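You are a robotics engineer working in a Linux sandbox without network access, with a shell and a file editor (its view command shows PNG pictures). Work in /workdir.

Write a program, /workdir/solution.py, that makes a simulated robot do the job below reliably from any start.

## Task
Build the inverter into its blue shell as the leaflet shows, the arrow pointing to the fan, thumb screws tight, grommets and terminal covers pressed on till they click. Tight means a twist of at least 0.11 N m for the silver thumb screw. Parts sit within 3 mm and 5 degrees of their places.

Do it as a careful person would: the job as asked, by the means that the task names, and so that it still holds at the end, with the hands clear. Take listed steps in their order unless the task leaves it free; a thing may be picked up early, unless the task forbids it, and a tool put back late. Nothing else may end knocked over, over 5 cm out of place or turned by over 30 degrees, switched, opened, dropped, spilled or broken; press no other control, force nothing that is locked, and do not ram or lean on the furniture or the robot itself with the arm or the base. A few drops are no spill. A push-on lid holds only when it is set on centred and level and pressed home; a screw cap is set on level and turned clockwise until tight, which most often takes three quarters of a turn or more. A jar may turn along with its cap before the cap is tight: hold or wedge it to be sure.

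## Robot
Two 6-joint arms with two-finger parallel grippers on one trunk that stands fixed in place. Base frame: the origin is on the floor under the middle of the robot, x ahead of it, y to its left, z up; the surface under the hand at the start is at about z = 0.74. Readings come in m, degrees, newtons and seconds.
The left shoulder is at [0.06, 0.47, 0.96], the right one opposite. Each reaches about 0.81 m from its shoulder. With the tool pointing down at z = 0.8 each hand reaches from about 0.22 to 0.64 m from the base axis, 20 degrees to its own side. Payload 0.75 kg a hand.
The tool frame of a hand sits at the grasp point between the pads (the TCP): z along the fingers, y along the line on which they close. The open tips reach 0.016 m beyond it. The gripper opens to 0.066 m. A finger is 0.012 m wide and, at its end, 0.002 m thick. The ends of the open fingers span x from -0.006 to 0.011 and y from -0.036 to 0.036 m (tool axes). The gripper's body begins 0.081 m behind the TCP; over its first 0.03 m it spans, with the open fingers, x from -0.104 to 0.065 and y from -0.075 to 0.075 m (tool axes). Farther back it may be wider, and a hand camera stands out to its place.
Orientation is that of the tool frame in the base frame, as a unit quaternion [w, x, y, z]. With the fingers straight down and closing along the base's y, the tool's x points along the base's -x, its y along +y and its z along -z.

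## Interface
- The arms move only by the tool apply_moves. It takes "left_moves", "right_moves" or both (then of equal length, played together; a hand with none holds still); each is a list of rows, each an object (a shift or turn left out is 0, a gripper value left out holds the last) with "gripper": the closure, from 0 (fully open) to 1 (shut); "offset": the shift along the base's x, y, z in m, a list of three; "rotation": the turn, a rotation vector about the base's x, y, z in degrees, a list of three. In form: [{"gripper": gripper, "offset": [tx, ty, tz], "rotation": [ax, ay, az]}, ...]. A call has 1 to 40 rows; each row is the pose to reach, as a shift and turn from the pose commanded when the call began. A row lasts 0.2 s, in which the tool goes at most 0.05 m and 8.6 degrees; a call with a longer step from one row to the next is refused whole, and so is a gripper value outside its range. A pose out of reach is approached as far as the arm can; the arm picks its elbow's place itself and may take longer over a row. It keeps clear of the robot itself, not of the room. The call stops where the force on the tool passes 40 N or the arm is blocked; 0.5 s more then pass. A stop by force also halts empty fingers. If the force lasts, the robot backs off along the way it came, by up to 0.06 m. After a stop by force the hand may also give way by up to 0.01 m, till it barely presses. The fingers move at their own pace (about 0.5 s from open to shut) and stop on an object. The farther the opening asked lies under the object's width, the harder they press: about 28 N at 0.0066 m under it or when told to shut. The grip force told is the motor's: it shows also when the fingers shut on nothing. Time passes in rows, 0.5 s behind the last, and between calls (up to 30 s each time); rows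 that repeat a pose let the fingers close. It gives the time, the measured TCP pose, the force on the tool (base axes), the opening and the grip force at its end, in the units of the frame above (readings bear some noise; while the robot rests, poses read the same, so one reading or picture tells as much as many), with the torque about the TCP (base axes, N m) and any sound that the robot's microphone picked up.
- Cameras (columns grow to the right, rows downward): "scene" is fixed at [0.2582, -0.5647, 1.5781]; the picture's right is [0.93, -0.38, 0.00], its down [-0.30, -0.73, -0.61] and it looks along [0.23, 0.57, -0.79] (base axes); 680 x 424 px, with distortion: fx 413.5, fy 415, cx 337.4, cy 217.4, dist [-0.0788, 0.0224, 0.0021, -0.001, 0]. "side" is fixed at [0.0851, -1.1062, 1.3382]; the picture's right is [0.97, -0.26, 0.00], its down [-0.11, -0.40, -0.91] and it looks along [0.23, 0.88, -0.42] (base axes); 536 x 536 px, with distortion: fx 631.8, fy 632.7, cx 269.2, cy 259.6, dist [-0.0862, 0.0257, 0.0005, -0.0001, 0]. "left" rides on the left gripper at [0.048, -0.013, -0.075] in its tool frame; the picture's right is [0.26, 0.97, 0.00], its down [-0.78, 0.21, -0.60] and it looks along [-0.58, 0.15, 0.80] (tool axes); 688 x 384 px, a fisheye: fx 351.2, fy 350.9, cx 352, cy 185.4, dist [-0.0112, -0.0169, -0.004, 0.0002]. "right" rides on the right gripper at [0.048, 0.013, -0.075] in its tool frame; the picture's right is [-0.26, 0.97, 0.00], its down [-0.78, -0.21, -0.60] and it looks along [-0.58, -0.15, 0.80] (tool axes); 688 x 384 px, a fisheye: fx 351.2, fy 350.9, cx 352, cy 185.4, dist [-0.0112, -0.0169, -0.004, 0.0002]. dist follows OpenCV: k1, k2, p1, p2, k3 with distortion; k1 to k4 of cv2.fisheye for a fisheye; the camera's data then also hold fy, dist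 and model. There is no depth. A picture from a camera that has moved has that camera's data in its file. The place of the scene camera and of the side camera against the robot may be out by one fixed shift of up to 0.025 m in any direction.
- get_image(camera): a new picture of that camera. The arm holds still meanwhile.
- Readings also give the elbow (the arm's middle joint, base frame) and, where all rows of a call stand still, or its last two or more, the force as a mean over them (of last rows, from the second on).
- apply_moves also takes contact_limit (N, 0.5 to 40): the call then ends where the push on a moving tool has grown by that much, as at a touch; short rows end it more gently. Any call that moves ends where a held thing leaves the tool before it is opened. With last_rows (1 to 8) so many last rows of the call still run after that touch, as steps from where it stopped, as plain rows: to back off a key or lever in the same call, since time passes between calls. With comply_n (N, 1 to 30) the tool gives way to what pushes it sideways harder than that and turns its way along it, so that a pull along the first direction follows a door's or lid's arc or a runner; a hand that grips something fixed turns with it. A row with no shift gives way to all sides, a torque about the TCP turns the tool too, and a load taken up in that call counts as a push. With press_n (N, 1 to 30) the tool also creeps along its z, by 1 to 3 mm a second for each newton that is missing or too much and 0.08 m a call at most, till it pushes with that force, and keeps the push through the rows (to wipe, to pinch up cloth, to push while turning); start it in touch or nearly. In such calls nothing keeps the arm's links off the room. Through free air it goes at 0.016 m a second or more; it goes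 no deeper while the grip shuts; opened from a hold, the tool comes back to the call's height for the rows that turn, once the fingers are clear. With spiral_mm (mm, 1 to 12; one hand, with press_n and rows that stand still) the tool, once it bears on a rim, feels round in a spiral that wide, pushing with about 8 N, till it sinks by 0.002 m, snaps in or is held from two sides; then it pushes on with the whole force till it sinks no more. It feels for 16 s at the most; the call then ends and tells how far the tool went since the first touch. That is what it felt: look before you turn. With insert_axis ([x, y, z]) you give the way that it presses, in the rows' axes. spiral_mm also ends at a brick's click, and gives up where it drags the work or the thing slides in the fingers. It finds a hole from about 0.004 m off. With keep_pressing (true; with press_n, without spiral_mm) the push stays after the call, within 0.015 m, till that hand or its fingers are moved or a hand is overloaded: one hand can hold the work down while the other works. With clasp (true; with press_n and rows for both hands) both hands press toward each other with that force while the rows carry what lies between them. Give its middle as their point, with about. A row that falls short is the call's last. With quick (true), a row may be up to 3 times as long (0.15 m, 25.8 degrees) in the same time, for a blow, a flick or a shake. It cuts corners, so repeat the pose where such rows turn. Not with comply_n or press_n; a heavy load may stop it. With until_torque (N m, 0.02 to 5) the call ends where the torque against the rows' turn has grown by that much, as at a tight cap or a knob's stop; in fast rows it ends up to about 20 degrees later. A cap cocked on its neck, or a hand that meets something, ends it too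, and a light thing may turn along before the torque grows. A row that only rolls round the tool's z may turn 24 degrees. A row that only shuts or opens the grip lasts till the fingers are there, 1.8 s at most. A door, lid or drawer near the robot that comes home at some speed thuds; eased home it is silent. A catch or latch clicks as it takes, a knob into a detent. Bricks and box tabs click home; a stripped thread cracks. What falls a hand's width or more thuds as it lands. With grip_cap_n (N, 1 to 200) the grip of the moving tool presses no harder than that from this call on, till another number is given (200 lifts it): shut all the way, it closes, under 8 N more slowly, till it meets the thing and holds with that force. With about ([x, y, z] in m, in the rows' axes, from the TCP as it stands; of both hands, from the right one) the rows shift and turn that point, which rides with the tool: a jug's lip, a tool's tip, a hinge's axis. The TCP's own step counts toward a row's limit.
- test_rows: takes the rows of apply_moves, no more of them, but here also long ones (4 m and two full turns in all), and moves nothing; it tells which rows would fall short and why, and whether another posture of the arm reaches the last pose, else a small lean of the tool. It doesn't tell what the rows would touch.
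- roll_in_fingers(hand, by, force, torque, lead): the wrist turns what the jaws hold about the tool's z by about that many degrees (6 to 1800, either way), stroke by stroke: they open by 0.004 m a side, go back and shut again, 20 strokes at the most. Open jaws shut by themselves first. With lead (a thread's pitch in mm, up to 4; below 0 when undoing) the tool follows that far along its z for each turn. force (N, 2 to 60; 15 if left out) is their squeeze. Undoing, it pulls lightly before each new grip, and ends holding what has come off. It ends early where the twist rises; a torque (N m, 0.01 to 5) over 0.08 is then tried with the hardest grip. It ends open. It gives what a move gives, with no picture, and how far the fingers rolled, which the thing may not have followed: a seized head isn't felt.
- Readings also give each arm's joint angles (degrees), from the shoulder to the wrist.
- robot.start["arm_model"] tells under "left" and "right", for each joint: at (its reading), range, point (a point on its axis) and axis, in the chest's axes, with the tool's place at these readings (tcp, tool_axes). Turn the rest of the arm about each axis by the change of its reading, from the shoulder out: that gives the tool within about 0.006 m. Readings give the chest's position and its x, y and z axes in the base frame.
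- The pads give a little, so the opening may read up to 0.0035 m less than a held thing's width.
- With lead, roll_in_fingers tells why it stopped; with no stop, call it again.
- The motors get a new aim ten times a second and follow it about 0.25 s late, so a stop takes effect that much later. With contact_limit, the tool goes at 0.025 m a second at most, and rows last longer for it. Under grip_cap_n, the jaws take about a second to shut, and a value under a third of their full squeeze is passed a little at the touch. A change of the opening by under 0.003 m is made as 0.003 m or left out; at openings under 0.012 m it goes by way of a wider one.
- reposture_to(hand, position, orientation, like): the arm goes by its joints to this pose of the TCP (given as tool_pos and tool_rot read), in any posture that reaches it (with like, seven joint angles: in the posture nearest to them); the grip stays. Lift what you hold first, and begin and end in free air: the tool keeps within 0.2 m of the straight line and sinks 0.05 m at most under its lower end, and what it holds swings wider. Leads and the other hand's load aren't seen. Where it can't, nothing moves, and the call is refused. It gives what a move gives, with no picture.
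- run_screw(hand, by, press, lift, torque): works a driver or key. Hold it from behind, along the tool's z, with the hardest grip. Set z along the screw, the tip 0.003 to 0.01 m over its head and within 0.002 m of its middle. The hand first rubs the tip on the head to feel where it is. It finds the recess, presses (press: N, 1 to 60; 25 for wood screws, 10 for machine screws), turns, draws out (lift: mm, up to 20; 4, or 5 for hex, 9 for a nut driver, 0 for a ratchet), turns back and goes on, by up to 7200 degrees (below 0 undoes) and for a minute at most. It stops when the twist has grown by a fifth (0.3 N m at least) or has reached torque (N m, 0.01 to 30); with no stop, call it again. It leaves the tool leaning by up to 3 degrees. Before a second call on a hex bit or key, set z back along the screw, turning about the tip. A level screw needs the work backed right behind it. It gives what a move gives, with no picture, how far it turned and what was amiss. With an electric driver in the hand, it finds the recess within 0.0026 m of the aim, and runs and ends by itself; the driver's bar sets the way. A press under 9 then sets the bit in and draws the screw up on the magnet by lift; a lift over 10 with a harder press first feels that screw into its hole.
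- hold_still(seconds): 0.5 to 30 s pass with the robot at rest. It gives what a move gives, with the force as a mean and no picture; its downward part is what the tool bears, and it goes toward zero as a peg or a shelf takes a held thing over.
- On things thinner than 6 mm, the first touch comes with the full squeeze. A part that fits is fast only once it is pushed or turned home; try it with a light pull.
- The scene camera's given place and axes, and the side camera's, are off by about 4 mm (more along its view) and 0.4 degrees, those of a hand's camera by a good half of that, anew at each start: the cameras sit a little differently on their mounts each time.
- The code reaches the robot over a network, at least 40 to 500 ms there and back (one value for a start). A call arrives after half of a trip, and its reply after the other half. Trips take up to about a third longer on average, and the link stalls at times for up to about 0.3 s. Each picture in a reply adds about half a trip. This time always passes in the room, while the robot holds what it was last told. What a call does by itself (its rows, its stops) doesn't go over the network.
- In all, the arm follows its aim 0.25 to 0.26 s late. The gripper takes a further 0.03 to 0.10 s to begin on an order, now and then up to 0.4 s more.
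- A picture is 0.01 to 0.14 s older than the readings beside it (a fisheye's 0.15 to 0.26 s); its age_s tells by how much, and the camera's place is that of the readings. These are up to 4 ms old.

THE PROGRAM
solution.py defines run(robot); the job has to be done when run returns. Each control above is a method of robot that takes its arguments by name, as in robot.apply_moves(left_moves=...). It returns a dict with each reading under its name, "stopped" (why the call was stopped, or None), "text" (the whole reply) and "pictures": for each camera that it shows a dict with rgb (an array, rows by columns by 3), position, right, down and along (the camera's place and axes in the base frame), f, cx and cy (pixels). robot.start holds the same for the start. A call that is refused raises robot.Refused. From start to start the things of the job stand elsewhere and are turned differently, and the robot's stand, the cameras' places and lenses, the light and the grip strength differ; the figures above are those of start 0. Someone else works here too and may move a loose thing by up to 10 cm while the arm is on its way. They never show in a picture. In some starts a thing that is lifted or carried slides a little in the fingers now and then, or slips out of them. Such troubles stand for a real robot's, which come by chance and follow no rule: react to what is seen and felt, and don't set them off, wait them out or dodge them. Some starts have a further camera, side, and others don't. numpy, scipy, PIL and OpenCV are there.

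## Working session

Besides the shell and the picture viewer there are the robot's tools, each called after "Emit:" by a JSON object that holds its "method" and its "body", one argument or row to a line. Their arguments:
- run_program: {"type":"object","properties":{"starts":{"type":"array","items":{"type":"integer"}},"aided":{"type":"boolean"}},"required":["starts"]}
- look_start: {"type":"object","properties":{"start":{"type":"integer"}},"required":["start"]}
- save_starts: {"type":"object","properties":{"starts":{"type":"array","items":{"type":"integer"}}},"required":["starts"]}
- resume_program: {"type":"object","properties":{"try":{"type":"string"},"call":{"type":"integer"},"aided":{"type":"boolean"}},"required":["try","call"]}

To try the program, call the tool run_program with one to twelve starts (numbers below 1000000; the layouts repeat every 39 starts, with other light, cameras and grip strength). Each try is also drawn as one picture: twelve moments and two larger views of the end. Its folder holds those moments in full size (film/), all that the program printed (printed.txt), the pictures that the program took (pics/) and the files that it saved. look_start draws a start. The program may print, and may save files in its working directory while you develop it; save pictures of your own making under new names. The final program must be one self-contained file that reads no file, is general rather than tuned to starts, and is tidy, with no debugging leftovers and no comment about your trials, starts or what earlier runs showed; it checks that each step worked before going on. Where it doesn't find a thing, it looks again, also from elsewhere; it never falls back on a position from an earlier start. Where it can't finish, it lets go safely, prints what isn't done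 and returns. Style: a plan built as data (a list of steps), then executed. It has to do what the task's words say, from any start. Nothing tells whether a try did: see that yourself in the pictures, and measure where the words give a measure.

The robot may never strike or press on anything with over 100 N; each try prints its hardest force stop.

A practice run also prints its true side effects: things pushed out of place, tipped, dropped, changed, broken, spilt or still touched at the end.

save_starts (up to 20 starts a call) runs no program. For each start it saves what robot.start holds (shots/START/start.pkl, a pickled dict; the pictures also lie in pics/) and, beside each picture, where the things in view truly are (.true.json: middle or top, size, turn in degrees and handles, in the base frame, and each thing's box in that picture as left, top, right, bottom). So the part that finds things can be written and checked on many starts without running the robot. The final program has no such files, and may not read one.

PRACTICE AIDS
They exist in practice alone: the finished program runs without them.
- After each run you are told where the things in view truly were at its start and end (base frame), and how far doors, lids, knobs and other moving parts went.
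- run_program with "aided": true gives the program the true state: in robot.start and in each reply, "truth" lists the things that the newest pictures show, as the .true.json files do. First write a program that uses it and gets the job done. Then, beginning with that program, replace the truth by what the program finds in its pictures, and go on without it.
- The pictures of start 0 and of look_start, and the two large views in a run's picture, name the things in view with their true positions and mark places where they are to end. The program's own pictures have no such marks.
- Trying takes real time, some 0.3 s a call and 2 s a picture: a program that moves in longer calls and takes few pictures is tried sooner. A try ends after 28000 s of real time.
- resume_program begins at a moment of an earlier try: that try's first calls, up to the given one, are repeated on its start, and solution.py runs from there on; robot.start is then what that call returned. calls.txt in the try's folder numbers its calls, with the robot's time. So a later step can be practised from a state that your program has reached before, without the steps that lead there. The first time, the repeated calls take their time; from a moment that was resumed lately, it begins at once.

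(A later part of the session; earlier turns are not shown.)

```bash
cd /workdir && cat src/f_arm.py src/g_world.py src/h_arm.py
```

```text
# ---------------------------------------------------------------- the arms

UPPER_ARM, FOREARM, WRIST = np.hypot(0.3, 0.06), 0.3, 0.2
CROOK = np.degrees(np.arctan2(0.06, 0.3))
JOINT_RANGE = np.array([[-60, -90, 14, -150, 8, -163], [120, 66, 165, 150, 118, 163]])
POINTING_DOWN = turn(Y, 180)


class Chain:
    """The geometry of one arm. Joints are in degrees: waist, shoulder, elbow, forearm roll, pitch, roll."""

    def __init__(self, side):
        self.sense = 1 if side == "right" else -1
        self.shoulder = np.array([0.06, -0.47 * self.sense, 0.96])

    def links(self, q):
        """The frames just after each joint, and last the tool's."""
        frames = [pose(self.shoulder) @ turn(Z, self.sense * q[0])]
        for length, axis, angle in ((0, Y, q[1] + CROOK), (UPPER_ARM, Y, q[2] - CROOK), (FOREARM, Z, self.sense * q[3]),
                                    (0, Y, q[4]), (0, Z, self.sense * q[5]), (WRIST, Z, 0)):
            frames.append(frames[-1] @ shift(z=length) @ turn(axis, angle))
        return frames

    def forward(self, q):
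        return self.links(q)[-1]

    def jacobian(self, q):
        """The tool's shift (m) and turn (radians) in base axes for each degree of each joint."""
        *frames, tool = self.links(q)
        axes = np.array([T[:3, 1] if k in (1, 2, 4) else self.sense * T[:3, 2] for k, T in enumerate(frames)])
        arms = tool[:3, 3] - np.array([T[:3, 3] for T in frames])
        return np.radians(np.c_[np.cross(axes, arms), axes].T)

    def inverse(self, T):
        """The joints for a pose, or for each of many; NaN where it is out of reach."""
        x, y, z = np.moveaxis(T[..., :3, 3] - WRIST * T[..., :3, 2] - self.shoulder, -1, 0)
        span = np.sqrt(x * x + y * y + z * z)
        span = np.where((span > 0.1) & (span < UPPER_ARM + FOREARM), span, np.nan)
        waist = np.arctan2(y, x)
        lean = np.arctan2(np.hypot(x, y), z) - np.arccos((UPPER_ARM ** 2 + span ** 2 - FOREARM ** 2) / (2 * UPPER_ARM * span))
        bend = np.pi - np.arccos((UPPER_ARM ** 2 + FOREARM ** 2 - span ** 2) / (2 * UPPER_ARM * FOREARM))
        rx, ry, rz = np.moveaxis(T[..., :3, :3], (-2, -1), (0, 1))
        rx, ry = np.cos(waist) * rx + np.sin(waist) * ry, np.cos(waist) * ry - np.sin(waist) * rx
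        rx, rz = np.cos(lean + bend) * rx - np.sin(lean + bend) * rz, np.cos(lean + bend) * rz + np.sin(lean + bend) * rx
        q = np.degrees(np.stack([self.sense * waist, lean, bend, self.sense * np.arctan2(ry[2], rx[2]),
                                 np.arccos(np.clip(rz[2], -1, 1)), self.sense * np.arctan2(rz[1], -rz[0])], -1))
        q += (0, -CROOK, CROOK, 0, 0, 0)
        return np.where(((q >= JOINT_RANGE[0]) & (q <= JOINT_RANGE[1])).all(axis=-1, keepdims=True), q, np.nan)


def lag(chain, q):
    """By how many degrees weight leaves each joint off its aim, and by how many friction holds it back."""
    _, shoulder, elbow, wrist, _, _, tool = (np.hypot(*(T[:2, 3] - chain.shoulder[:2])) for T in chain.links(q))
    upper, fore, hand = elbow - shoulder, wrist - elbow, tool - wrist
    return (np.array([0, 0.27 + 3.15 * upper + 2.25 * fore + 0.6 * hand, 1.3 * fore - 0.1, 0, 0, 0]),
            np.array([0.19, 0.6 + 1.7 * upper + 0.95 * fore + 0.6 * hand, 0.38 + 0.35 * fore, 0.29, 0.32, 0.27]))


# ---------------------------------------------------------------- what is known of where things are

class Belief:
    """The joint covariance of the errors of all frames (an extended Kalman filter)."""

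    def __init__(self):
        self.frames, self.P = [], np.zeros((0, 0))

    def learn(self, slope, before, change, after):
        """Take in that a twist with this slope and the covariance `before` was found to be `change`, within `after`."""
        gain = self.P @ slope.T @ np.linalg.inv(before)
        self.P = self.P - gain @ (before - after) @ gain.T
        self.P = (self.P + self.P.T) / 2
        for frame, step in zip(self.frames, (gain @ change).reshape(-1, 6)):
            frame.correct(step)


class Frame:
    """An uncertain pose `T` in a parent frame, or in the base frame. Its error is a twist in its own axes."""

    def __init__(self, belief, parent, T, spread):
        self.belief, self.parent, self.T = belief, parent, T
        self.slot = slice(len(belief.P), len(belief.P) + 6)
        belief.frames.append(self)
        belief.P = block_diag(belief.P, spread)

    @property
    def pose(self):
        return self.parent.pose @ self.T if self.parent else self.T

    def slope(self, against=None):
        """How the errors of all frames show in this one's pose, or in its pose against another frame."""
        H = adjoint(inv(self.T)) @ self.parent.slope() if self.parent else np.zeros((6, len(self.belief.P)))
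        H[:, self.slot] += np.eye(6)
        return H - adjoint(inv(self.pose) @ against.pose) @ against.slope() if against else H

    def spread(self, against=None):
        H = self.slope(against)
        return H @ self.belief.P @ H.T

    def correct(self, step):
        self.T = self.T @ untwist(step)

    def loosen(self, spread, kept=1.0):
        """Let the frame have moved by `spread`, keeping only a share of its earlier error."""
        P = self.belief.P
        P[self.slot] *= kept
        P[:, self.slot] *= kept
        P[self.slot, self.slot] += spread

    def put(self, parent, T, spread):
        self.parent, self.T = parent, T
        self.loosen(spread, 0.0)

    def attach(self, parent):
        """From now on ride with another frame."""
        A = np.eye(len(self.belief.P))
        A[self.slot] = self.slope(parent)
        self.belief.P = A @ self.belief.P @ A.T
        self.T = inv(parent.pose) @ self.pose if parent else self.pose
        self.parent = parent


class Joints(Frame):
    """The tool's pose by the joints' readings `q`, each of which is off by an unknown `offset`."""

    def __init__(self, belief, chain, q):
        super().__init__(belief, None, None, np.diag(np.array([1.0, 0.5, 0.7, 2.5, 1.2, 2.5]) ** 2))
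        self.chain, self.q, self.offset = chain, q, np.zeros(6)

    @property
    def pose(self):
        return self.chain.forward(self.q + self.offset)

    def slope(self, against=None):
        H = np.zeros((6, len(self.belief.P)))
        H[:, self.slot] = adjoint(pose(R=self.pose[:3, :3].T)) @ self.chain.jacobian(self.q + self.offset)
        return H

    def correct(self, step):
        self.offset = self.offset + step


class Thing(Frame):
    """`rest` tells how a thing lies while it is loose, `seat` where in the case it has been built in. With neither it is lost."""

    def __init__(self, belief, kind):
        super().__init__(belief, None, shift(z=-1), doubt(0, 0))
        self.kind, self.shape, self.name = kind, kind.shape, kind.name
        self.rest = self.seat = self.last_seen = None
        self.watched = True

    @property
    def middle(self):
        return apply(self.pose, self.shape.middle)

    def leeway(self, mm, degrees):
        """A covariance in the thing's own axes from spreads along and about the base's axes."""
        spread = carried(pose(R=self.pose[:3, :3].T), doubt(mm, degrees))
        if self.kind.small:
            spread[5], spread[:, 5] = 0, 0
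        return spread

    def play(self):
        """How far a touch may have shifted the thing."""
        if self.parent:
            return self.leeway(1.5, 2)
        return self.leeway([6, 6, 0], [0, 0, 10 if self.kind.small else 3])

    def lie(self, T, rest, mm, degrees):
        """Take the thing to rest about here, give or take a shift on the bench and a turn about the vertical."""
        self.parent, self.T, self.rest = None, T, rest
        self.loosen(self.leeway([mm, mm, rest.rise], [rest.lean, rest.lean, degrees]), 0.0)

    def lose(self):
        self.last_seen = self.middle
        self.put(None, shift(z=-1), doubt(0, 0))
        self.rest = self.seat = None

    def respin(self, S):
        """Turn the thing's frame by a turn under which it looks the same."""
        P, A = self.belief.P, adjoint(inv(S))
        P[self.slot] = A @ P[self.slot]
        P[:, self.slot] = P[:, self.slot] @ A.T
        self.T = self.T @ S


def measure(view, frame, shape, hidden_by=(), least=0.4, floor=doubt(0.15, 0.12), jolt=None):
    """Fit a shape where its frame is believed to be, and learn from the fit if that is a good one.

    `jolt` is a covariance by which the frame may have moved unnoticed. Returns the fit, and whether it was believed.
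    """
    view.T = view.frame.pose
    guess, slope = frame.pose, frame.slope(view.frame)
    spread = slope @ frame.belief.P @ slope.T + floor
    points = shape.corners[::max(1, len(shape.corners) // 24)]

    def fit_within(spread):
        sway = np.sqrt([np.trace(carried(shift(*-p), spread)[:3, :3]) for p in points])
        pixels = np.median(sway * view.f[0] / np.linalg.norm(apply(guess, points) - view.T[:3, 3], axis=1))
        return fit_shape(view, shape, guess, spread, [r for r in (40, 28, 20, 14, 10) if r < 2.5 * pixels] + [6, 4, 2, 2], hidden_by)

    fit = fit_within(spread)
    if jolt is not None and fit.cover < 0.8:
        other = fit_within(spread + jolt)
        if other.cover > max(least, fit.cover + 0.12) and other.seen > 0.7 * fit.seen:
            frame.loosen(jolt)
            fit, spread = other, spread + jolt
    change = twist(inv(guess) @ fit.T)
    believed = fit.cover >= least and fit.seen >= 12 and change @ np.linalg.solve(spread, change) < 30
    if believed:
        frame.belief.learn(slope, spread, change, fit.spread)
        view.T = view.frame.pose
    return fit, believed


# ---------------------------------------------------------------- driving an arm

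STIFFNESS = np.array([2.4, 4.6, 4.0, 0.7, 2.3, 0.15])  # N m for each degree
JUMP = np.array([0.18, 0.2, 0.3, 0.25, 0.45, 0.35])  # degrees by which each joint slips as it breaks free
CHANCE = np.random.default_rng(0)


class Arm:
    """One arm. `q` is where its joints are read, `aim` where they were told to go, `tool` where the fingers truly are."""

    def __init__(self, robot, side, belief):
        self.robot, self.side, self.chain = robot, side, Chain(side)
        self.joints = Joints(belief, self.chain, np.delete(robot.start[side + "_joint angles"], 2))
        self.tool = Frame(belief, self.joints, np.eye(4), doubt(0.8, 0.3))
        self.read(robot.start)
        mount = inv(self.chain.forward(self.q)) @ View(robot.start["pictures"][side]).T
        self.camera = Frame(belief, self.tool, mount, doubt([2.5, 2.5, 4.0], 0.25))
        self.aim, self.aim_known = self.q.copy(), False
        self.bias, self.drag = np.zeros(6), np.zeros(6)
        self.load, self.greys = None, []

    @property
    def q(self):
        return self.joints.q

    def read(self, reply):
        self.reply = reply
        self.gap = reply[self.side + "_finger_gap"] / MM
        self.force = np.array(reply[self.side + "_contact_force"])
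        w, x, y, z = reply[self.side + "_tool_rot"]
        self.note(pose(reply[self.side + "_tool_pos"], Rotation.from_quat([x, y, z, w]).as_matrix()),
                  np.delete(reply[self.side + "_joint angles"], 2))

    def note(self, T, q):
        """Take in the tool's pose as read. What the offsets leave unexplained fades as the posture changes."""
        for _ in range(2):
            J = self.chain.jacobian(q) / np.array([1e-4] * 3 + [1e-3] * 3)[:, None]
            now = self.chain.forward(q)
            miss = np.r_[(T - now)[:3, 3] / 1e-4, now[:3, :3] @ twist(inv(now) @ T)[3:] / 1e-3]
            q = q + np.linalg.solve(J.T @ J + np.eye(6) / 0.1 ** 2, J.T @ miss)
        moved = norm((q - self.q) * (1, 1, 1, 0.5, 0.5, 0.3))
        kept = np.exp(-moved / 40)
        self.tool.T = untwist(kept * twist(self.tool.T))
        self.tool.loosen((1 - kept ** 2) * doubt(0.9, 0.35) + min(1.0, moved) * doubt(0.12, 0.05), kept)
        self.joints.q = q

    def joints_for_all(self, poses):
        """The readings at which the fingers truly have each of these poses; NaN where they cannot."""
        return self.chain.inverse(poses @ inv(self.tool.T)) - self.joints.offset

    def joints_for(self, T):
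        q = self.joints_for_all(T)
        return None if np.isnan(q[0]) else q

    def pose_at(self, q):
        return self.chain.forward(q + self.joints.offset) @ self.tool.T

    # ---- moving

    def lead(self, q, strain):
        """The aim that holds joints at q against weight, with a share of each one's friction (-1 to 1) taken up."""
        sag, friction = lag(self.chain, q)
        return q - sag - self.bias + (friction + self.drag) * strain

    def aims_for(self, path):
        """The aims that take the joints along a path, and leave them at its end with no strain."""
        aims, q, strain = [], self.q, np.zeros(6)
        for goal in path:
            strain, q = np.clip(strain + (goal - q) / 0.1, -1, 1), goal
            aims.append(self.lead(goal, strain))
        return aims + [aims[-1], self.lead(q, 0)]

    def rows_for(self, aims):
        first, rows = self.chain.forward(self.aim), []
        for T in map(self.chain.forward, aims):
            rows.append({"offset": (T - first)[:3, 3].tolist(), "rotation": np.degrees(twist(T @ inv(first))[3:]).tolist()})
        return rows

    def play(self, aims, gap=None, **options):
        """Send joint aims as rows, splitting those that are too long. Returns why the call was stopped, if it was."""
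        steps = []
        for a, b in zip([self.aim] + list(aims), aims):
            metres, degrees = gap_between(self.chain.forward(a), self.chain.forward(b))
            rows = max(metres / 0.046, degrees / 8.0) if (a - b)[:5].any() else abs(a - b)[5] / 22.0
            steps += list(np.linspace(a, b, 2 + int(rows))[1:])
        while steps:
            now, steps = steps[:40], steps[40:]
            rows = self.rows_for(now)
            if gap is not None:
                rows = [dict(row, gripper=float(np.clip(1 - gap / FINGER_TRAVEL, 0, 1))) for row in rows]
            self.read(self.robot.apply_moves(**{self.side + "_moves": rows}, **options))
            self.aim = np.array(now[-1])
            if self.reply["stopped"]:
                self.lose_aim()
                return self.reply["stopped"]
        return None

    def lose_aim(self):
        self.aim, self.aim_known = self.lead(self.q, 0), False

    def steer(self, path, gap=None, free=True):
        """Take the joints along a path. In free air, what they fall short by is allowed for from then on."""
        start = self.q
        stopped = self.play(self.aims_for(path), gap)
        if free and not stopped:
            late = path[-1] - ([start] + list(path))[len(path) // 2]
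            sure = (np.abs(late) > 0.3) & (late * (path[-1] - start) > 0)
            miss = self.q - path[-1]
            self.bias += np.where(sure, np.where(np.abs(miss) > 0.4, 0.8, 0.35) * miss, 0)
        return stopped

    def line(self, goal, pace=0.025):
        """Joints along the straight line to a pose, slowing towards its end. None where the line leaves the reach."""
        start = self.tool.pose
        metres, degrees = gap_between(start, goal)
        whole = left = max(metres, degrees * 4 * MM, 0.1 * MM)
        path = [self.q]
        while left > 0 and path[-1] is not None:
            left = max(0.0, left - np.clip(0.45 * left, 0.8 * MM, pace))
            path.append(self.joints_for(blend(start, goal, 1 - left / whole)))
        return None if path[-1] is None else path[1:]

    def glide(self, goal, gap=None, pace=0.025, free=True):
        path = self.line(goal, pace)
        if path is None:
            raise Trouble("a move is out of the %s arm's reach" % self.side)
        return self.steer(path, gap, free)

    def leverage(self, spot):
        """The twist of a frame on the tool for each degree of each joint, and the joint that best moves it along its z."""
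        J = adjoint(inv(self.tool.T @ spot)) @ self.joints.slope()[:, self.joints.slot]
        return J, max((0, 1, 2, 4), key=lambda j: abs(unit(J[:3, j])[2]))

    def nudge(self, step):
        """Move joints by a little, and learn from how far they got."""
        goal, way = self.q + step, np.sign(step)
        count = int(np.clip(np.abs(step).max() / 0.25, 1, 5))
        self.play([self.lead(q, way) for q in np.linspace(self.q, goal, count + 1)[1:]] + [self.lead(goal, way), self.lead(goal, 0)])
        miss = np.clip(self.q - goal, -1, 1) * np.abs(way)
        self.bias += 0.35 * miss
        self.drag = np.clip(self.drag - 0.25 * miss * way, -0.15, 0.8)

    def settle(self, goal, spot, slack, short=0.0, tries=10):
        """Bring a frame on the tool to `short` above its goal, on the arc by which `advance` goes there.

        `slack` is the miss that will do, in mm and degrees. Joints slip by jumps, so this takes some tries.
        Returns the miss that is left, in units of the slack.
        """
        scale = np.r_[np.array(slack[:3]) * MM, np.radians(slack[3:])]
        for k in range(tries + 1):
            J, joint = self.leverage(spot)
            slide = np.eye(6) - np.outer(J[:, joint] / J[2, joint] * (1, 1, 0, 1, 1, 1), np.eye(6)[2]) * (short > 0)
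            miss = (slide @ twist(inv(self.tool.pose @ spot) @ goal) + (0, 0, short, 0, 0, 0)) / scale
            if np.abs(miss).max() < 1 + 0.1 * k or k == tries:
                return np.abs(miss).max()
            J = slide @ J / scale[:, None]
            moving = CHANCE.random((3000, 6)) < 0.5
            A = J * moving[:, None]
            steps = np.linalg.solve(A.transpose(0, 2, 1) @ A + 0.3 * np.eye(6), (miss @ A)[..., None])[..., 0]
            steps += moving * CHANCE.normal(size=steps.shape) * JUMP * CHANCE.random((len(steps), 1))
            steps[np.abs(steps) < 0.7 * JUMP] = 0
            cost = ((miss - steps @ J.T) ** 2).sum(axis=1) + (steps != 0) @ (0.2 * JUMP * np.linalg.norm(J, axis=0)) ** 2
            self.nudge(steps[np.argmin(cost + 0.3 * (steps ** 2).sum(axis=1) + 1e3 * ~steps.any(axis=1))])

    def advance(self, spot, distance):
        """Move a frame on the tool down its z by one joint alone, which keeps it truest."""
        J, joint = self.leverage(spot)
        self.play(self.aims_for(np.linspace(self.q, self.q - np.eye(6)[joint] * distance / J[2, joint], 4)[1:]))

    def swing_to(self, q):
        """Go to joints through free air by an absolute order, after which the aim is known."""
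        aim = self.lead(q, np.clip((q - self.q) / 0.5, -1, 1))
        T = self.chain.forward(aim)
        x, y, z, w = Rotation.from_matrix(T[:3, :3]).as_quat()
        self.read(self.robot.reposture_to(hand=self.side, position=T[:3, 3].tolist(), orientation=[w, x, y, z],
                                          like=np.insert(aim, 2, 0).tolist()))
        self.aim, self.aim_known = aim, True

    def grip(self, gap, **options):
        """Open or shut the fingers to a gap in mm."""
        self.play([self.aim] * 2, gap, **options)

    def yielding(self, force, point):
        """By how many degrees the aims must lead the joints for a force (base axes) at a point of the tool (tool axes)."""
        J = np.degrees(self.chain.jacobian(self.q + self.joints.offset))
        return J.T @ np.r_[force, np.cross(self.tool.pose[:3, :3] @ point, force)] / STIFFNESS

    # ---- seeing

    def take(self, picture):
        """A picture of this hand's camera, placed as well as is known, with the fingers masked."""
        view = View(picture, self.greys)
        view.arm, view.reply, view.q = self, self.reply, self.q
        view.frame, view.T = self.camera, self.camera.pose
        width, height = view.size
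        rays = view.rays(np.stack(np.meshgrid(np.arange(1, width, 3), np.arange(1, height, 3)), -1))
        own = self.camera.T
        hidden = (fingers(round(self.gap * 2) / 2).cast(own[:3, 3], rays @ own[:3, :3].T)[1] >= 0) | (rays[:, 2] < 0.5)
        hidden = cv2.resize(hidden.reshape((height + 1) // 3, -1).astype(np.uint8), (width, height), interpolation=cv2.INTER_NEAREST)
        view.clear = 1 - cv2.dilate(hidden, np.ones((5, 5), np.uint8))
        return view

    def look(self):
        return self.take(self.robot.get_image(camera=self.side)["pictures"][self.side])

    def sight_fingers(self, picture):
        """Find how the camera sits on the hand from the open fingers in its picture."""
        view = View(picture)
        view.frame = self.camera
        return measure(view, self.tool, fingers(round(self.gap * 2) / 2), floor=doubt(0.1, 0.1), least=0.3)
```

```bash
cd /workdir && cat src/i_cell.py src/j_find.py src/l_ways.py
```

```text
# ---------------------------------------------------------------- the robot at its bench

EASY = np.array([30, 10, 80, 0, 80, 0])
PARKED = np.array([8, -14, 121, 0, 73, 0])
SLIP = carried(pose(PINCH), doubt([2.5, 0.3, 2.5], [1, 8, 1]))  # how a held part may slide, in the tool frame
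GAZES = np.array([turn(Z, b) @ turn(Y, 180 - s) @ turn(Z, r) for s in (8, 20, 32, 44) for b in range(0, 360, 20) for r in range(0, 360, 20)])


def hand(gap):
    return [(fingers(round(gap)), np.eye(4)), (HAND_BODY, np.eye(4))]


def room(pieces, T, scenery, far=0.01):
    """How far the pieces (shapes and their poses in a frame at T) keep from the scenery, up to `far`."""
    for (shape, own), (other, there) in itertools.product(pieces, scenery):
        if far > -0.01:
            far = min(far, separation(shape, T @ own, other, there, max(far, 0.0)))
    return far


def headroom(pieces, T):
    """How far the pieces keep above the bench."""
    return min(apply(T @ own, shape.corners)[:, 2].min() for shape, own in pieces) - TABLE


def effort(arm, T):
    """How much harder than at ease it is for an arm to work at each of many tool poses; infinite where it cannot."""
    _, _, elbow, twisted, pitch, roll = np.moveaxis(arm.joints_for_all(T), -1, 0)
    over = np.maximum(0, [(48 - elbow) / 20, (elbow - 145) / 15, (35 - pitch) / 18, (pitch - 105) / 12,
                          (abs(twisted) - 45) / 45, (abs(roll) - 130) / 25])
    return np.where((elbow > 22) & (T[..., 2, 2] < -0.35), (over ** 2).sum(axis=0), np.inf)


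def spaced(arm, stops):
    """Joints in steps of one row along straight runs between the stops, easing off at both ends."""
    stops = np.array(stops)
    fine = np.vstack([np.linspace(a, b, 8, endpoint=False) for a, b in zip(stops, stops[1:])] + [stops[-1]])
    poses = [arm.chain.forward(q) for q in fine]
    rows = np.cumsum([0] + [max(np.divide(gap_between(a, b), (0.035, 7.0))) + 1e-6 for a, b in zip(poses, poses[1:])])
    marks = np.linspace(0, rows[-1], int(rows[-1]) + 2)[1:]
    marks = np.r_[marks[0] / 3, marks[:-1], marks[-1] - marks[0] * np.array([0.45, 0.15, 0])]
    return list(np.array([np.interp(marks, rows, column) for column in fine.T]).T)


class Cell:
    """The arms, the things, and the ways of the hands between them."""

    def __init__(self, robot):
        self.robot, self.belief, self.things = robot, Belief(), []
        self.bench = Frame(self.belief, None, np.eye(4), doubt(0, 0))
        self.arms = [Arm(robot, side, self.belief) for side in ("left", "right")]
        self.bounds = []

    def add(self, kind):
        self.things.append(Thing(self.belief, kind))
        return self.things[-1]

    def all(self, kind):
        return [t for t in self.things if t.kind is kind]

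    def one(self, kind):
        return self.all(kind)[0]

    def other(self, arm):
        return self.arms[arm is self.arms[0]]

    def riders(self, thing):
        """A thing and all that is built into it."""
        return [thing] + [r for t in self.things if t.parent is thing for r in self.riders(t)]

    def scenery(self, without=()):
        """The shapes and poses of all that a hand may run into."""
        return [(t.shape, t.pose) for t in self.things if t not in without] + self.bounds[1:] + [(DECK, np.eye(4))]

    # ---- looking

    def observe(self, arm, *doubted):
        """Take a picture and measure the things near the hand in it. The load and the `doubted` may have shifted."""
        view = arm.look()
        self.measure_in(view, self.things, doubted)
        return view

    def measure_in(self, view, things, doubted=()):
        eye, load = view.frame.pose[:3, 3], view.arm.load
        view.fits, view.missed = {}, {}
        for thing in sorted(things, key=lambda t: (t is not load, t not in doubted, -t.shape.radius)):
            ray, size = thing.middle - eye, thing.shape.radius
            if thing.watched and norm(ray) < 0.3 + size and angle_between(ray, view.T[:3, 2]) < 60 + np.degrees(size / norm(ray)):
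                jolt = carried(inv(thing.T), SLIP) if thing is load else thing.play() if thing in doubted else None
                fit, believed = measure(view, thing, thing.shape, self.screening(thing, eye), thing.kind.least, jolt=jolt)
                (view.fits if believed else view.missed)[thing] = fit

    def screening(self, thing, eye):
        """The things that may stand between the eye and this one."""
        ray, screens = thing.middle - eye, []
        for other in self.things:
            to = other.middle - eye
            aside = norm(to - ray * np.clip(to @ ray / (ray @ ray), 0, 1))
            if other is not thing and other.watched and aside < other.shape.radius + thing.shape.radius:
                screens.append((other.shape, other.pose))
        return screens

    def look_at(self, target, distance, *doubted, unlike=None, arms=None):
        """Observe a point from the easiest free place; with `unlike`, from another side than in that picture."""
        options = []
        for arm in arms or self.arms:
            eyes = pose(target) @ GAZES @ shift(z=-distance)
            T = eyes @ turn(X, -10) @ inv(arm.camera.T)
            q = arm.joints_for_all(T)
            cost = effort(arm, T) + (np.arccos(-GAZES[:, 2, 2]) / 0.44) ** 2 + (((q - arm.q) / (200, 200, 200, 90, 200, 200)) ** 2).sum(axis=1)
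            cost += (arm.load is not None) * 1e3 + (self.bounds == []) * 1e3 * np.maximum(0, T[:, 0, 3] - 0.57)
            if unlike is not None:
                cost += 4 * np.maximum(0, 1 - np.linalg.norm(eyes[:, :3, 3] - unlike.T[:3, 3], axis=1) / (0.7 * distance))
            options += [(cost[k], arm, T[k]) for k in np.argsort(cost)[:150] if cost[k] < 100]
        for _, arm, T in sorted(options, key=lambda option: option[0]):
            if room(hand(FINGER_TRAVEL), T, self.scenery(), 0.02) > 0.015:
                self.travel(arm, T, None if arm.load else FINGER_TRAVEL)
                return self.observe(arm, *doubted)
        raise Trouble("there is no place to look from")

    # ---- moving

    def route(self, arm, goal, gap):
        """Joints by which the hand and its load get to a goal through free air."""
        other = self.other(arm)
        scenery = self.scenery(self.riders(arm.load) if arm.load else ()) + [(shape, other.tool.pose) for shape, _ in hand(other.gap)]
        pieces = hand(max(gap, arm.gap)) + ([(arm.load.shape, arm.load.T)] if arm.load else [])

        def room_at(q):
            T = arm.pose_at(q)
            return room(pieces, T, scenery, min(0.02, headroom(pieces, T)))

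        def raised(q, height):
            T = arm.pose_at(q)
            inward = unit((arm.chain.shoulder - T[:3, 3]) * (1, 1, 0))
            tries = (arm.joints_for(pose(height * (Z + k * inward)) @ T) for k in (0, 0.4, 0.8, -0.6))
            return next((r for r in tries if r is not None and room_at(r) > min(0.012, room_at(q))), q)

        start, best = arm.q, (-1.0, None)
        ends = room_at(start), room_at(goal)
        tops = [arm.pose_at(q)[2, 3] for q in (start, goal)]
        for level, via in [(z, []) for z in (0, 0.83, 0.86, 0.89, 0.93, 0.98)] + [(z, [EASY]) for z in (0.9, 1.0)]:
            stops = [raised(q, level - z) if level > z + 0.01 else q for q, z in zip((start, goal), tops)]
            between = [np.r_[(start + goal)[0] / 2, q[1:3] - 15, q[3:5], (start + goal)[5] / 2] for q in via]
            path = spaced(arm, [start, stops[0]] + between + [stops[1], goal])
            worst = 1.0
            for k, q in enumerate(path[:-1]):
                need = min(0.015, ends[0] + 0.002 * k, ends[1] + 0.002 * (len(path) - 2 - k)) - MM
                worst = min(worst, room_at(q) - need)
                if worst < best[0]:
                    break
            if worst >= 0:
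                return path
            best = max(best, (worst, path), key=lambda pair: pair[0])
        if best[0] < -0.008:
            raise Trouble("the %s hand has no free way" % arm.side)
        return best[1]

    def travel(self, arm, T, gap=None):
        """Take a hand to a pose, round all that is known to be in the way."""
        goal = arm.joints_for(T)
        if goal is None:
            raise Trouble("a place is out of the %s arm's reach" % arm.side)
        if self.other(arm).load is None:
            self.park(self.other(arm))
        self.go(arm, goal, gap)

    def go(self, arm, goal, gap=None):
        if not arm.aim_known:
            arm.swing_to(arm.q)
        stopped = arm.steer(self.route(arm, goal, gap or arm.gap), gap)
        if stopped:
            raise Trouble("the %s hand was stopped on its way: %s" % (arm.side, stopped))

    def park(self, arm):
        if np.abs(arm.q - PARKED)[:5].max() > 5:
            self.go(arm, np.r_[PARKED[:5], arm.q[5] / 2])


# ---------------------------------------------------------------- finding things in pictures

Match = namedtuple("Match", "score gain T rest")
TELLING = ("yellow", "red", "copper", "brass")


class Chart:
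    """A grid on a level of the base frame, onto which pictures are laid as if seen from above."""

    def __init__(self, centre, half, step):
        self.step = step
        x, y = (c + step * np.arange(-round(h / step), round(h / step) + 1) for c, h in zip(centre, np.ones(2) * half))
        self.points = np.stack([*np.meshgrid(x, y, indexing="ij"), np.full((len(x), len(y)), centre[2])], -1).astype(np.float32)

    def cells(self, points):
        return (points[..., :2] - self.points[0, 0, :2]) / self.step

    def lay(self, view, hidden=(), rim=3 * MM):
        """A picture's colours on the grid, and what each is worth: less from afar, nothing where a `hidden` shape covers or shades it."""
        eye = view.T[:3, 3]
        uv = view.project(self.points)
        height = eye[2] - self.points[0, 0, 2]
        covered = np.zeros(uv.shape[:2], np.uint8)
        for shape, T in hidden:
            for solid in shape.solids:
                corners = apply(T, solid.corners)
                rays = np.vstack([corners, corners * (1, 1, 0) + TABLE * Z]) - eye
                shadow = self.cells(eye - rays * height / np.minimum(rays[:, 2:], -0.03))
                cv2.fillConvexPoly(covered, cv2.convexHull(shadow[:, ::-1].round().astype(np.int32)), 1)
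        covered = cv2.dilate(covered, np.ones((2 * round(rim / self.step) + 1,) * 2))
        worth = view.sample(view.clear, uv) * (1 - covered) * (height ** 2 / ((self.points - eye) ** 2).sum(axis=-1)) ** 2
        return view.sample(view.colour, uv), np.float32(worth)

    def blur(self, image, width):
        return cv2.GaussianBlur(image, (0, 0), width / self.step)

    def evidence(self, paint, colour, worth):
        """For (1) or against (-1) a paint in each cell. Bare metal shows by its gleam against its own shadow."""
        if paint != "silver":
            like = likeness(paint, colour)
            return like - (1 - like) * (0.25 + 0.75 * likeness("bench", colour))
        bright, usable = colour.mean(axis=-1), (worth > 0) * likeness(paint, colour) + np.float32(1e-4)
        around = self.blur(bright * usable, 4 * MM) / self.blur(usable, 4 * MM) + 0.05
        return np.tanh((bright / around - 0.95) / 0.08) * usable

    def share(self, views, paint, hidden=()):
        """How much of each cell has a paint, over all pictures."""
        total = weight = np.float32(0)
        for view in views:
            colour, worth = self.lay(view, hidden)
            if worth.max() > 0.05:
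                total = total + worth * (np.abs(self.evidence(paint, colour, worth)) if paint == "silver" else likeness(paint, colour))
                weight = weight + worth
        return total / (weight + 0.05) + np.zeros(self.points.shape[:2], np.float32)

    def peaks(self, image, apart, count):
        """The places of the highest values."""
        image, found = image.copy(), []
        for _ in range(count):
            i, j = np.unravel_index(image.argmax(), image.shape)
            if image[i, j] > 0.05:
                found.append(self.points[i, j].astype(float))
                cv2.circle(image, (int(j), int(i)), round(apart / self.step), 0, -1)
        return found


def match(views, shape, rests, at, hidden=()):
    """The resting pose near a point in which a shape best explains the best few pictures, or None."""
    step = float(np.clip(shape.radius / 18, 0.8 * MM, 5 * MM))
    margin = round((0.45 * shape.radius + 4 * MM) / step)
    chart = Chart(at, 1.25 * shape.radius + margin * step, step)
    inner = (slice(margin, -margin),) * 2
    laid = [(view, *chart.lay(view, hidden, 0)) for view in views if norm(view.T[:3, 3] - at) < 0.45]
    laid = [(view.T[:3, 3], worth, {p: np.float32(worth * chart.evidence(p, colour, worth)) for p in set(shape.paints) - {"", "any"}})
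            for view, colour, worth in sorted(laid, key=lambda one: -one[2][inner].sum())[:3]]
    points, best = chart.points[inner], None
    for rest in rests if laid else ():
        for T in spins(np.eye(4), rest.turns):
            T = shift(at[0], at[1], TABLE) @ T @ rest.T
            T[:2, 3] += at[:2] - apply(T, shape.middle)[:2]
            gain, most = 0, 0
            for eye, worth, evidence in laid:
                solid = shape.cast(apply(inv(T), eye), unit(points.reshape(-1, 3) - eye) @ T[:3, :3])[1]
                paints = shape.paints[solid].reshape(points.shape[:2])
                stencils = {p: np.float32(paints == p) * (3 if p in TELLING and p != shape.paints[0] else 1) for p in evidence}
                own = sum(cv2.matchTemplate(evidence[p], stencils[p], cv2.TM_CCORR) for p in evidence)
                gain = gain + (own + 3 * cv2.dilate(own, np.ones((2 * round(1.6 * MM / step) + 1,) * 2))) / 4
                most = most + cv2.matchTemplate(worth + np.float32(0.05), sum(stencils.values()), cv2.TM_CCORR)
            i, j = np.unravel_index(gain.argmax(), gain.shape)
            if best is None or gain[i, j] * step ** 2 > best.gain:
                best = Match(gain[i, j] / most[i, j], gain[i, j] * step ** 2, shift((i - margin) * step, (j - margin) * step) @ T, rest)
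    return best


def search(views, kind, centre, half, hidden=(), count=1):
    """The best matches for a kind of thing within an area, the best first."""
    size = kind.shape.radius
    chart = Chart(np.r_[centre[:2], TABLE + apply(kind.rests[0].T, kind.shape.middle)[2]], half, np.clip(size / 8, 1.5 * MM, 6 * MM))
    share = chart.blur(chart.share(views, kind.shape.paints[0], hidden), size / 8)
    share = chart.blur(cv2.morphologyEx(share, cv2.MORPH_OPEN, np.ones((1 + round(7 * MM / chart.step),) * 2)), size / 3)
    found = [match(views, kind.shape, kind.rests, p, hidden) for p in chart.peaks(share, 1.2 * size, count + 1 + 4 * (size < 0.03))]
    return sorted((m for m in found if m), key=lambda m: -m.gain * max(m.score, 0))


def largest_patch(mask):
    count, labels, stats, _ = cv2.connectedComponentsWithStats(np.uint8(mask))
    return labels == 1 + stats[1:, cv2.CC_STAT_AREA].argmax() if count > 1 else None


def find_bounds(views):
    """Where the bench ends, as a flat shape of what lies round it, and where the leaflet stands; each with its pose."""
    chart = Chart((0.52, 0, TABLE), (0.38, 0.75), 4 * MM)
    top = largest_patch(cv2.morphologyEx(np.uint8(chart.share(views, "bench") > 0.5), cv2.MORPH_OPEN, np.ones((4, 4))))
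    if top is None:
        raise Trouble("the bench is not to be seen")
    x, y = (np.where(top, chart.points[..., k], np.nan) / MM for k in (0, 1))
    near = np.percentile(np.nanmin(x[:, top.any(axis=0)], axis=0), 25)
    rows = y[top.any(axis=1)][3:90]
    right, left = np.percentile(np.nanmin(rows, axis=1), 8), np.percentile(np.nanmax(rows, axis=1), 85)
    bounds = [(Shape([box(*sides, (-1, 0), "any") for sides in (
        ((0, near), (-900, 900)), ((0, 1000), (-900, right)), ((0, 1000), (left, 900)))], 20.0), shift(z=TABLE))]
    paper = (chart.share(views, "paper", bounds) > 0.4) & (chart.points[..., 0] > near * MM + 0.3)
    paper = largest_patch(cv2.morphologyEx(np.uint8(paper), cv2.MORPH_CLOSE, np.ones((5, 5))))
    if paper is not None and paper.sum() > 100:
        corners = cv2.approxPolyDP(cv2.convexHull(chart.points[paper][:, :2].copy()), 0.012, True)[:, 0]
        sides = [(a, b) for a, b in zip(corners, np.roll(corners, -1, axis=0)) if abs(wrap(heading(b - a) + 90)) < 30]
        for a, b in sorted(sides, key=lambda side: -norm(side[1] - side[0]))[:1]:
            bounds.append((leaflet(), flat(*(a + b) / 2, heading(b - a) + 90)))
    return bounds


# ---------------------------------------------------------------- choosing grasps, and sites at which to change them

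Entry = namedtuple("Entry", "heights hover lead slack")  # where a part may catch on its way in, and how true its `lead` must be there
Site = namedtuple("Site", "T fee host entry rest")  # T: a part's pose there; fee: the cost of a stop there on the way
Leg = namedtuple("Leg", "thing arm grasp pick site place")  # pick, place: the part's poses, spun to suit the grasp
FLAT_ENTRY = Entry((0.0,), 0.03, np.eye(4), (3, 3, 1.2, 1.5, 1.5, 8))
SCREW_TIP, SCREW_SLACK = shift(z=-0.0175), (0.35, 0.35, 1.2, 1.5, 1.5, 9)


class Floor(Chart):
    """How much free bench there is round each spot."""

    def __init__(self, scenery):
        super().__init__((0.52, 0, TABLE), (0.42, 0.7), 2 * MM)
        free = np.pad(np.ones(np.subtract(self.points.shape[:2], 2), np.uint8), 1)
        for shape, T in scenery:
            for solid in shape.solids:
                cv2.fillConvexPoly(free, cv2.convexHull(self.cells(apply(T, solid.corners))[:, ::-1].round().astype(np.int32)), 0)
        self.room = cv2.distanceTransform(free, cv2.DIST_L2, 5) * self.step

    def clearance(self, shape, poses):
        """How far a shape keeps from all else in each of many poses."""
        found = []
        for some in np.array_split(poses, 1 + len(poses) // 1000):
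            cells = self.cells(shape.footprint @ some[:, :2, :3].transpose(0, 2, 1) + some[:, None, :2, 3]) + 0.5
            found.append(self.room.ravel()[np.ravel_multi_index(cells.astype(int).T, self.room.shape, "clip")].min(axis=0))
        return np.concatenate(found)


def level_poses(xs, ys, yaws):
    poses = np.tile([flat(0, 0, yaw) for yaw in yaws], (len(xs), len(ys), 1, 1, 1))
    poses[..., 0, 3], poses[..., 1, 3] = xs[:, None, None], ys[:, None]
    return poses.reshape(-1, 4, 4)


def reach_costs(cell, grasps, poses):
    """What it costs to work at each pose of a part, for each arm and each grasp."""
    tools = poses[..., None, :, :] @ np.array([g.T for g in grasps])
    tools[..., 2, 3] += 0.025
    leaning = (np.arccos(np.clip(-tools[..., 2, 2], -1, 1)) / 1.0) ** 2 + np.array([g.cost for g in grasps]) / 2
    return np.stack([effort(arm, tools) + leaning for arm in cell.arms], axis=-2)


def steepness(grasp):
    return round(angle_between(grasp.T[:3, 2], -Z))


def crowding(grasp, at, scenery, out=Z):
    """The cost of what stands near the open hand on a part at a pose, and on its ways from there; infinite if it touches."""
    T, (jaws, body) = at @ grasp.T, hand(grasp.opening)
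    least = 0.006
    for away in (0 * Z, 0.008 * out, 0.025 * out, -0.008 * T[:3, 2], -0.02 * T[:3, 2], -0.04 * T[:3, 2]):
        least = room([jaws], pose(away) @ T, scenery, least)
        if least < 0.0005:
            return np.inf
    behind = room([body], T, scenery, 0.012)
    return np.inf if behind < 0 else ((0.006 - least) / 0.005) ** 2 + ((0.012 - behind) / 0.012) ** 2


def resting_sites(cell, things, keep_clear=()):
    """Where a part may be put down for a while: on the free bench, and a screw in the strip."""
    kind, rest = things[0].kind, things[0].kind.rests[0]
    if kind in (FAN, OUTLET):
        return []
    moving = cell.riders(things[0]) if len(things) == 1 else ()
    floor = Floor(cell.scenery(moving) + cell.bounds + list(keep_clear))
    yaws = [0] if rest.turns == 1 else range(0, 360 if rest.lying else 360 // kind.sides, 30)
    poses = level_poses(np.arange(0.225, 0.66, 0.025), np.arange(-0.4, 0.41, 0.025), yaws) @ rest.T
    sites = [Site(T, 2 + max(0, 1 - free / 0.05) + rest.lying, cell.bench, FLAT_ENTRY, rest)
             for T, free in zip(poses, floor.clearance(kind.shape, poses)) if free > 0.012]
    for x, radius in STRIP_HOLES if kind is SCREW else ():
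        height = 0.0215 if radius < 3 else 0.0185
        T = cell.one(STRIP).pose @ shift(x * MM, 0, height)
        if all(norm((t.pose - T)[:2, 3]) > 0.012 for t in cell.things if t.kind.small):
            sites.append(Site(T, 1 if radius < 3 else 2.5, cell.one(STRIP), Entry((0.0315 - height,), 0.02, SCREW_TIP, SCREW_SLACK), kind.rests[1]))
    return sites


class Relay:
    """The ways by which the hands may get one of some like parts from where it lies to other sites, in one leg or more.

    `cost` has a row for each pose at each site, the parts' own sites first, and a column for each arm and grasp.
    """

    def __init__(self, cell, things, sites, steepest=90):
        self.cell, self.things, self.kind = cell, things, things[0].kind
        self.sites = [Site(t.pose, np.inf, None, None, t.rest) for t in things] + sites
        self.grasps, self.vetted = self.kind.grasps, set()
        like = {lying: self.kind.alike(np.eye(4), lying) for lying in (False, True)}
        poses = [site.T @ like[bool(site.rest and site.rest.lying)] for site in self.sites]
        counts = [len(p) for p in poses]
        self.poses, self.first = np.vstack(poses), np.cumsum([0] + counts[:-1])
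        self.site = np.repeat(np.arange(len(counts)), counts)
        self.fees = np.array([site.fee for site in self.sites])
        cost = reach_costs(cell, self.grasps, self.poses)
        for k, grasp in enumerate(self.grasps):
            corners = apply(grasp.T, np.vstack([shape.hull for shape, _ in hand(grasp.opening)]))
            cost[(self.poses[:, 2, :3] @ corners.T).min(axis=1) + self.poses[:, 2, 3] < TABLE - 0.0006, :, k] = np.inf
            if steepness(grasp) > steepest:
                cost[np.repeat([site.rest is None for site in self.sites], counts), :, k] = np.inf
        self.cost = cost

    def vet(self, row, k):
        """Count in what stands in the way of a grasp at a row's pose. Tells whether that had not been done yet."""
        if (row, k) in self.vetted:
            return False
        self.vetted.add((row, k))
        index, at = self.site[row], self.poses[row]
        site, thing = self.sites[index], self.things[min(index, len(self.things) - 1)]
        scenery = self.cell.scenery(self.cell.riders(thing) if site.host is None or len(self.things) == 1 else ())
        if site.rest is None and self.kind is LINER:
            at = shift(z=0.03) @ at
        self.cost[row, :, k] += crowding(self.grasps[k], at, scenery, at[:3, 2] if site.rest is None else Z)
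        return True

    def spread(self):
        """The least costs of getting a part to each row and into each grasp, and whence it comes in each case."""
        cost = self.cost.reshape(len(self.poses), -1)
        at = np.where(np.arange(len(self.sites)) < len(self.things), 0.0, np.inf)
        for _ in range(4):
            taking = at[self.site, None] + cost
            source, held = taking.argmin(axis=0), taking.min(axis=0)
            leaving = held + cost
            column, arrived = leaving.argmin(axis=1), leaving.min(axis=1)
            at = np.minimum(at, np.minimum.reduceat(arrived, self.first) + self.fees)
        return arrived, column, held, source

    def holds(self, vetted):
        """What it costs to have a part in each arm's hand in each grasp."""
        for row, k in np.argwhere(np.isfinite(self.cost[self.site < len(self.things)]).any(axis=1)) if vetted else ():
            self.vet(row, k)
        return self.spread()[2].reshape(2, -1)

    def way(self, prices):
        """The cost and the legs of the best way to a site, given a price for ending at each."""
        prices = np.r_[np.full(len(self.things), np.inf), prices][self.site]
        for _ in range(1500):
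            arrived, column, _, source = self.spread()
            row = (arrived + prices).argmin()
            total, legs = (arrived + prices)[row], []
            while np.isfinite(total) and (not legs or self.site[legs[0][0]] >= len(self.things)):
                if legs:
                    rows = np.flatnonzero(self.site == self.site[legs[0][0]])
                    row = rows[arrived[rows].argmin()]
                legs.insert(0, (source[column[row]], row, *divmod(column[row], len(self.grasps))))
            if not any([self.vet(row, k) for start, end, _, k in legs for row in (start, end)]):
                return total, [Leg(self.things[self.site[legs[0][0]]], self.cell.arms[arm], self.grasps[k], self.poses[start],
                                   self.sites[self.site[end]], self.poses[end]) for start, end, arm, k in legs]
        return np.inf, []
```

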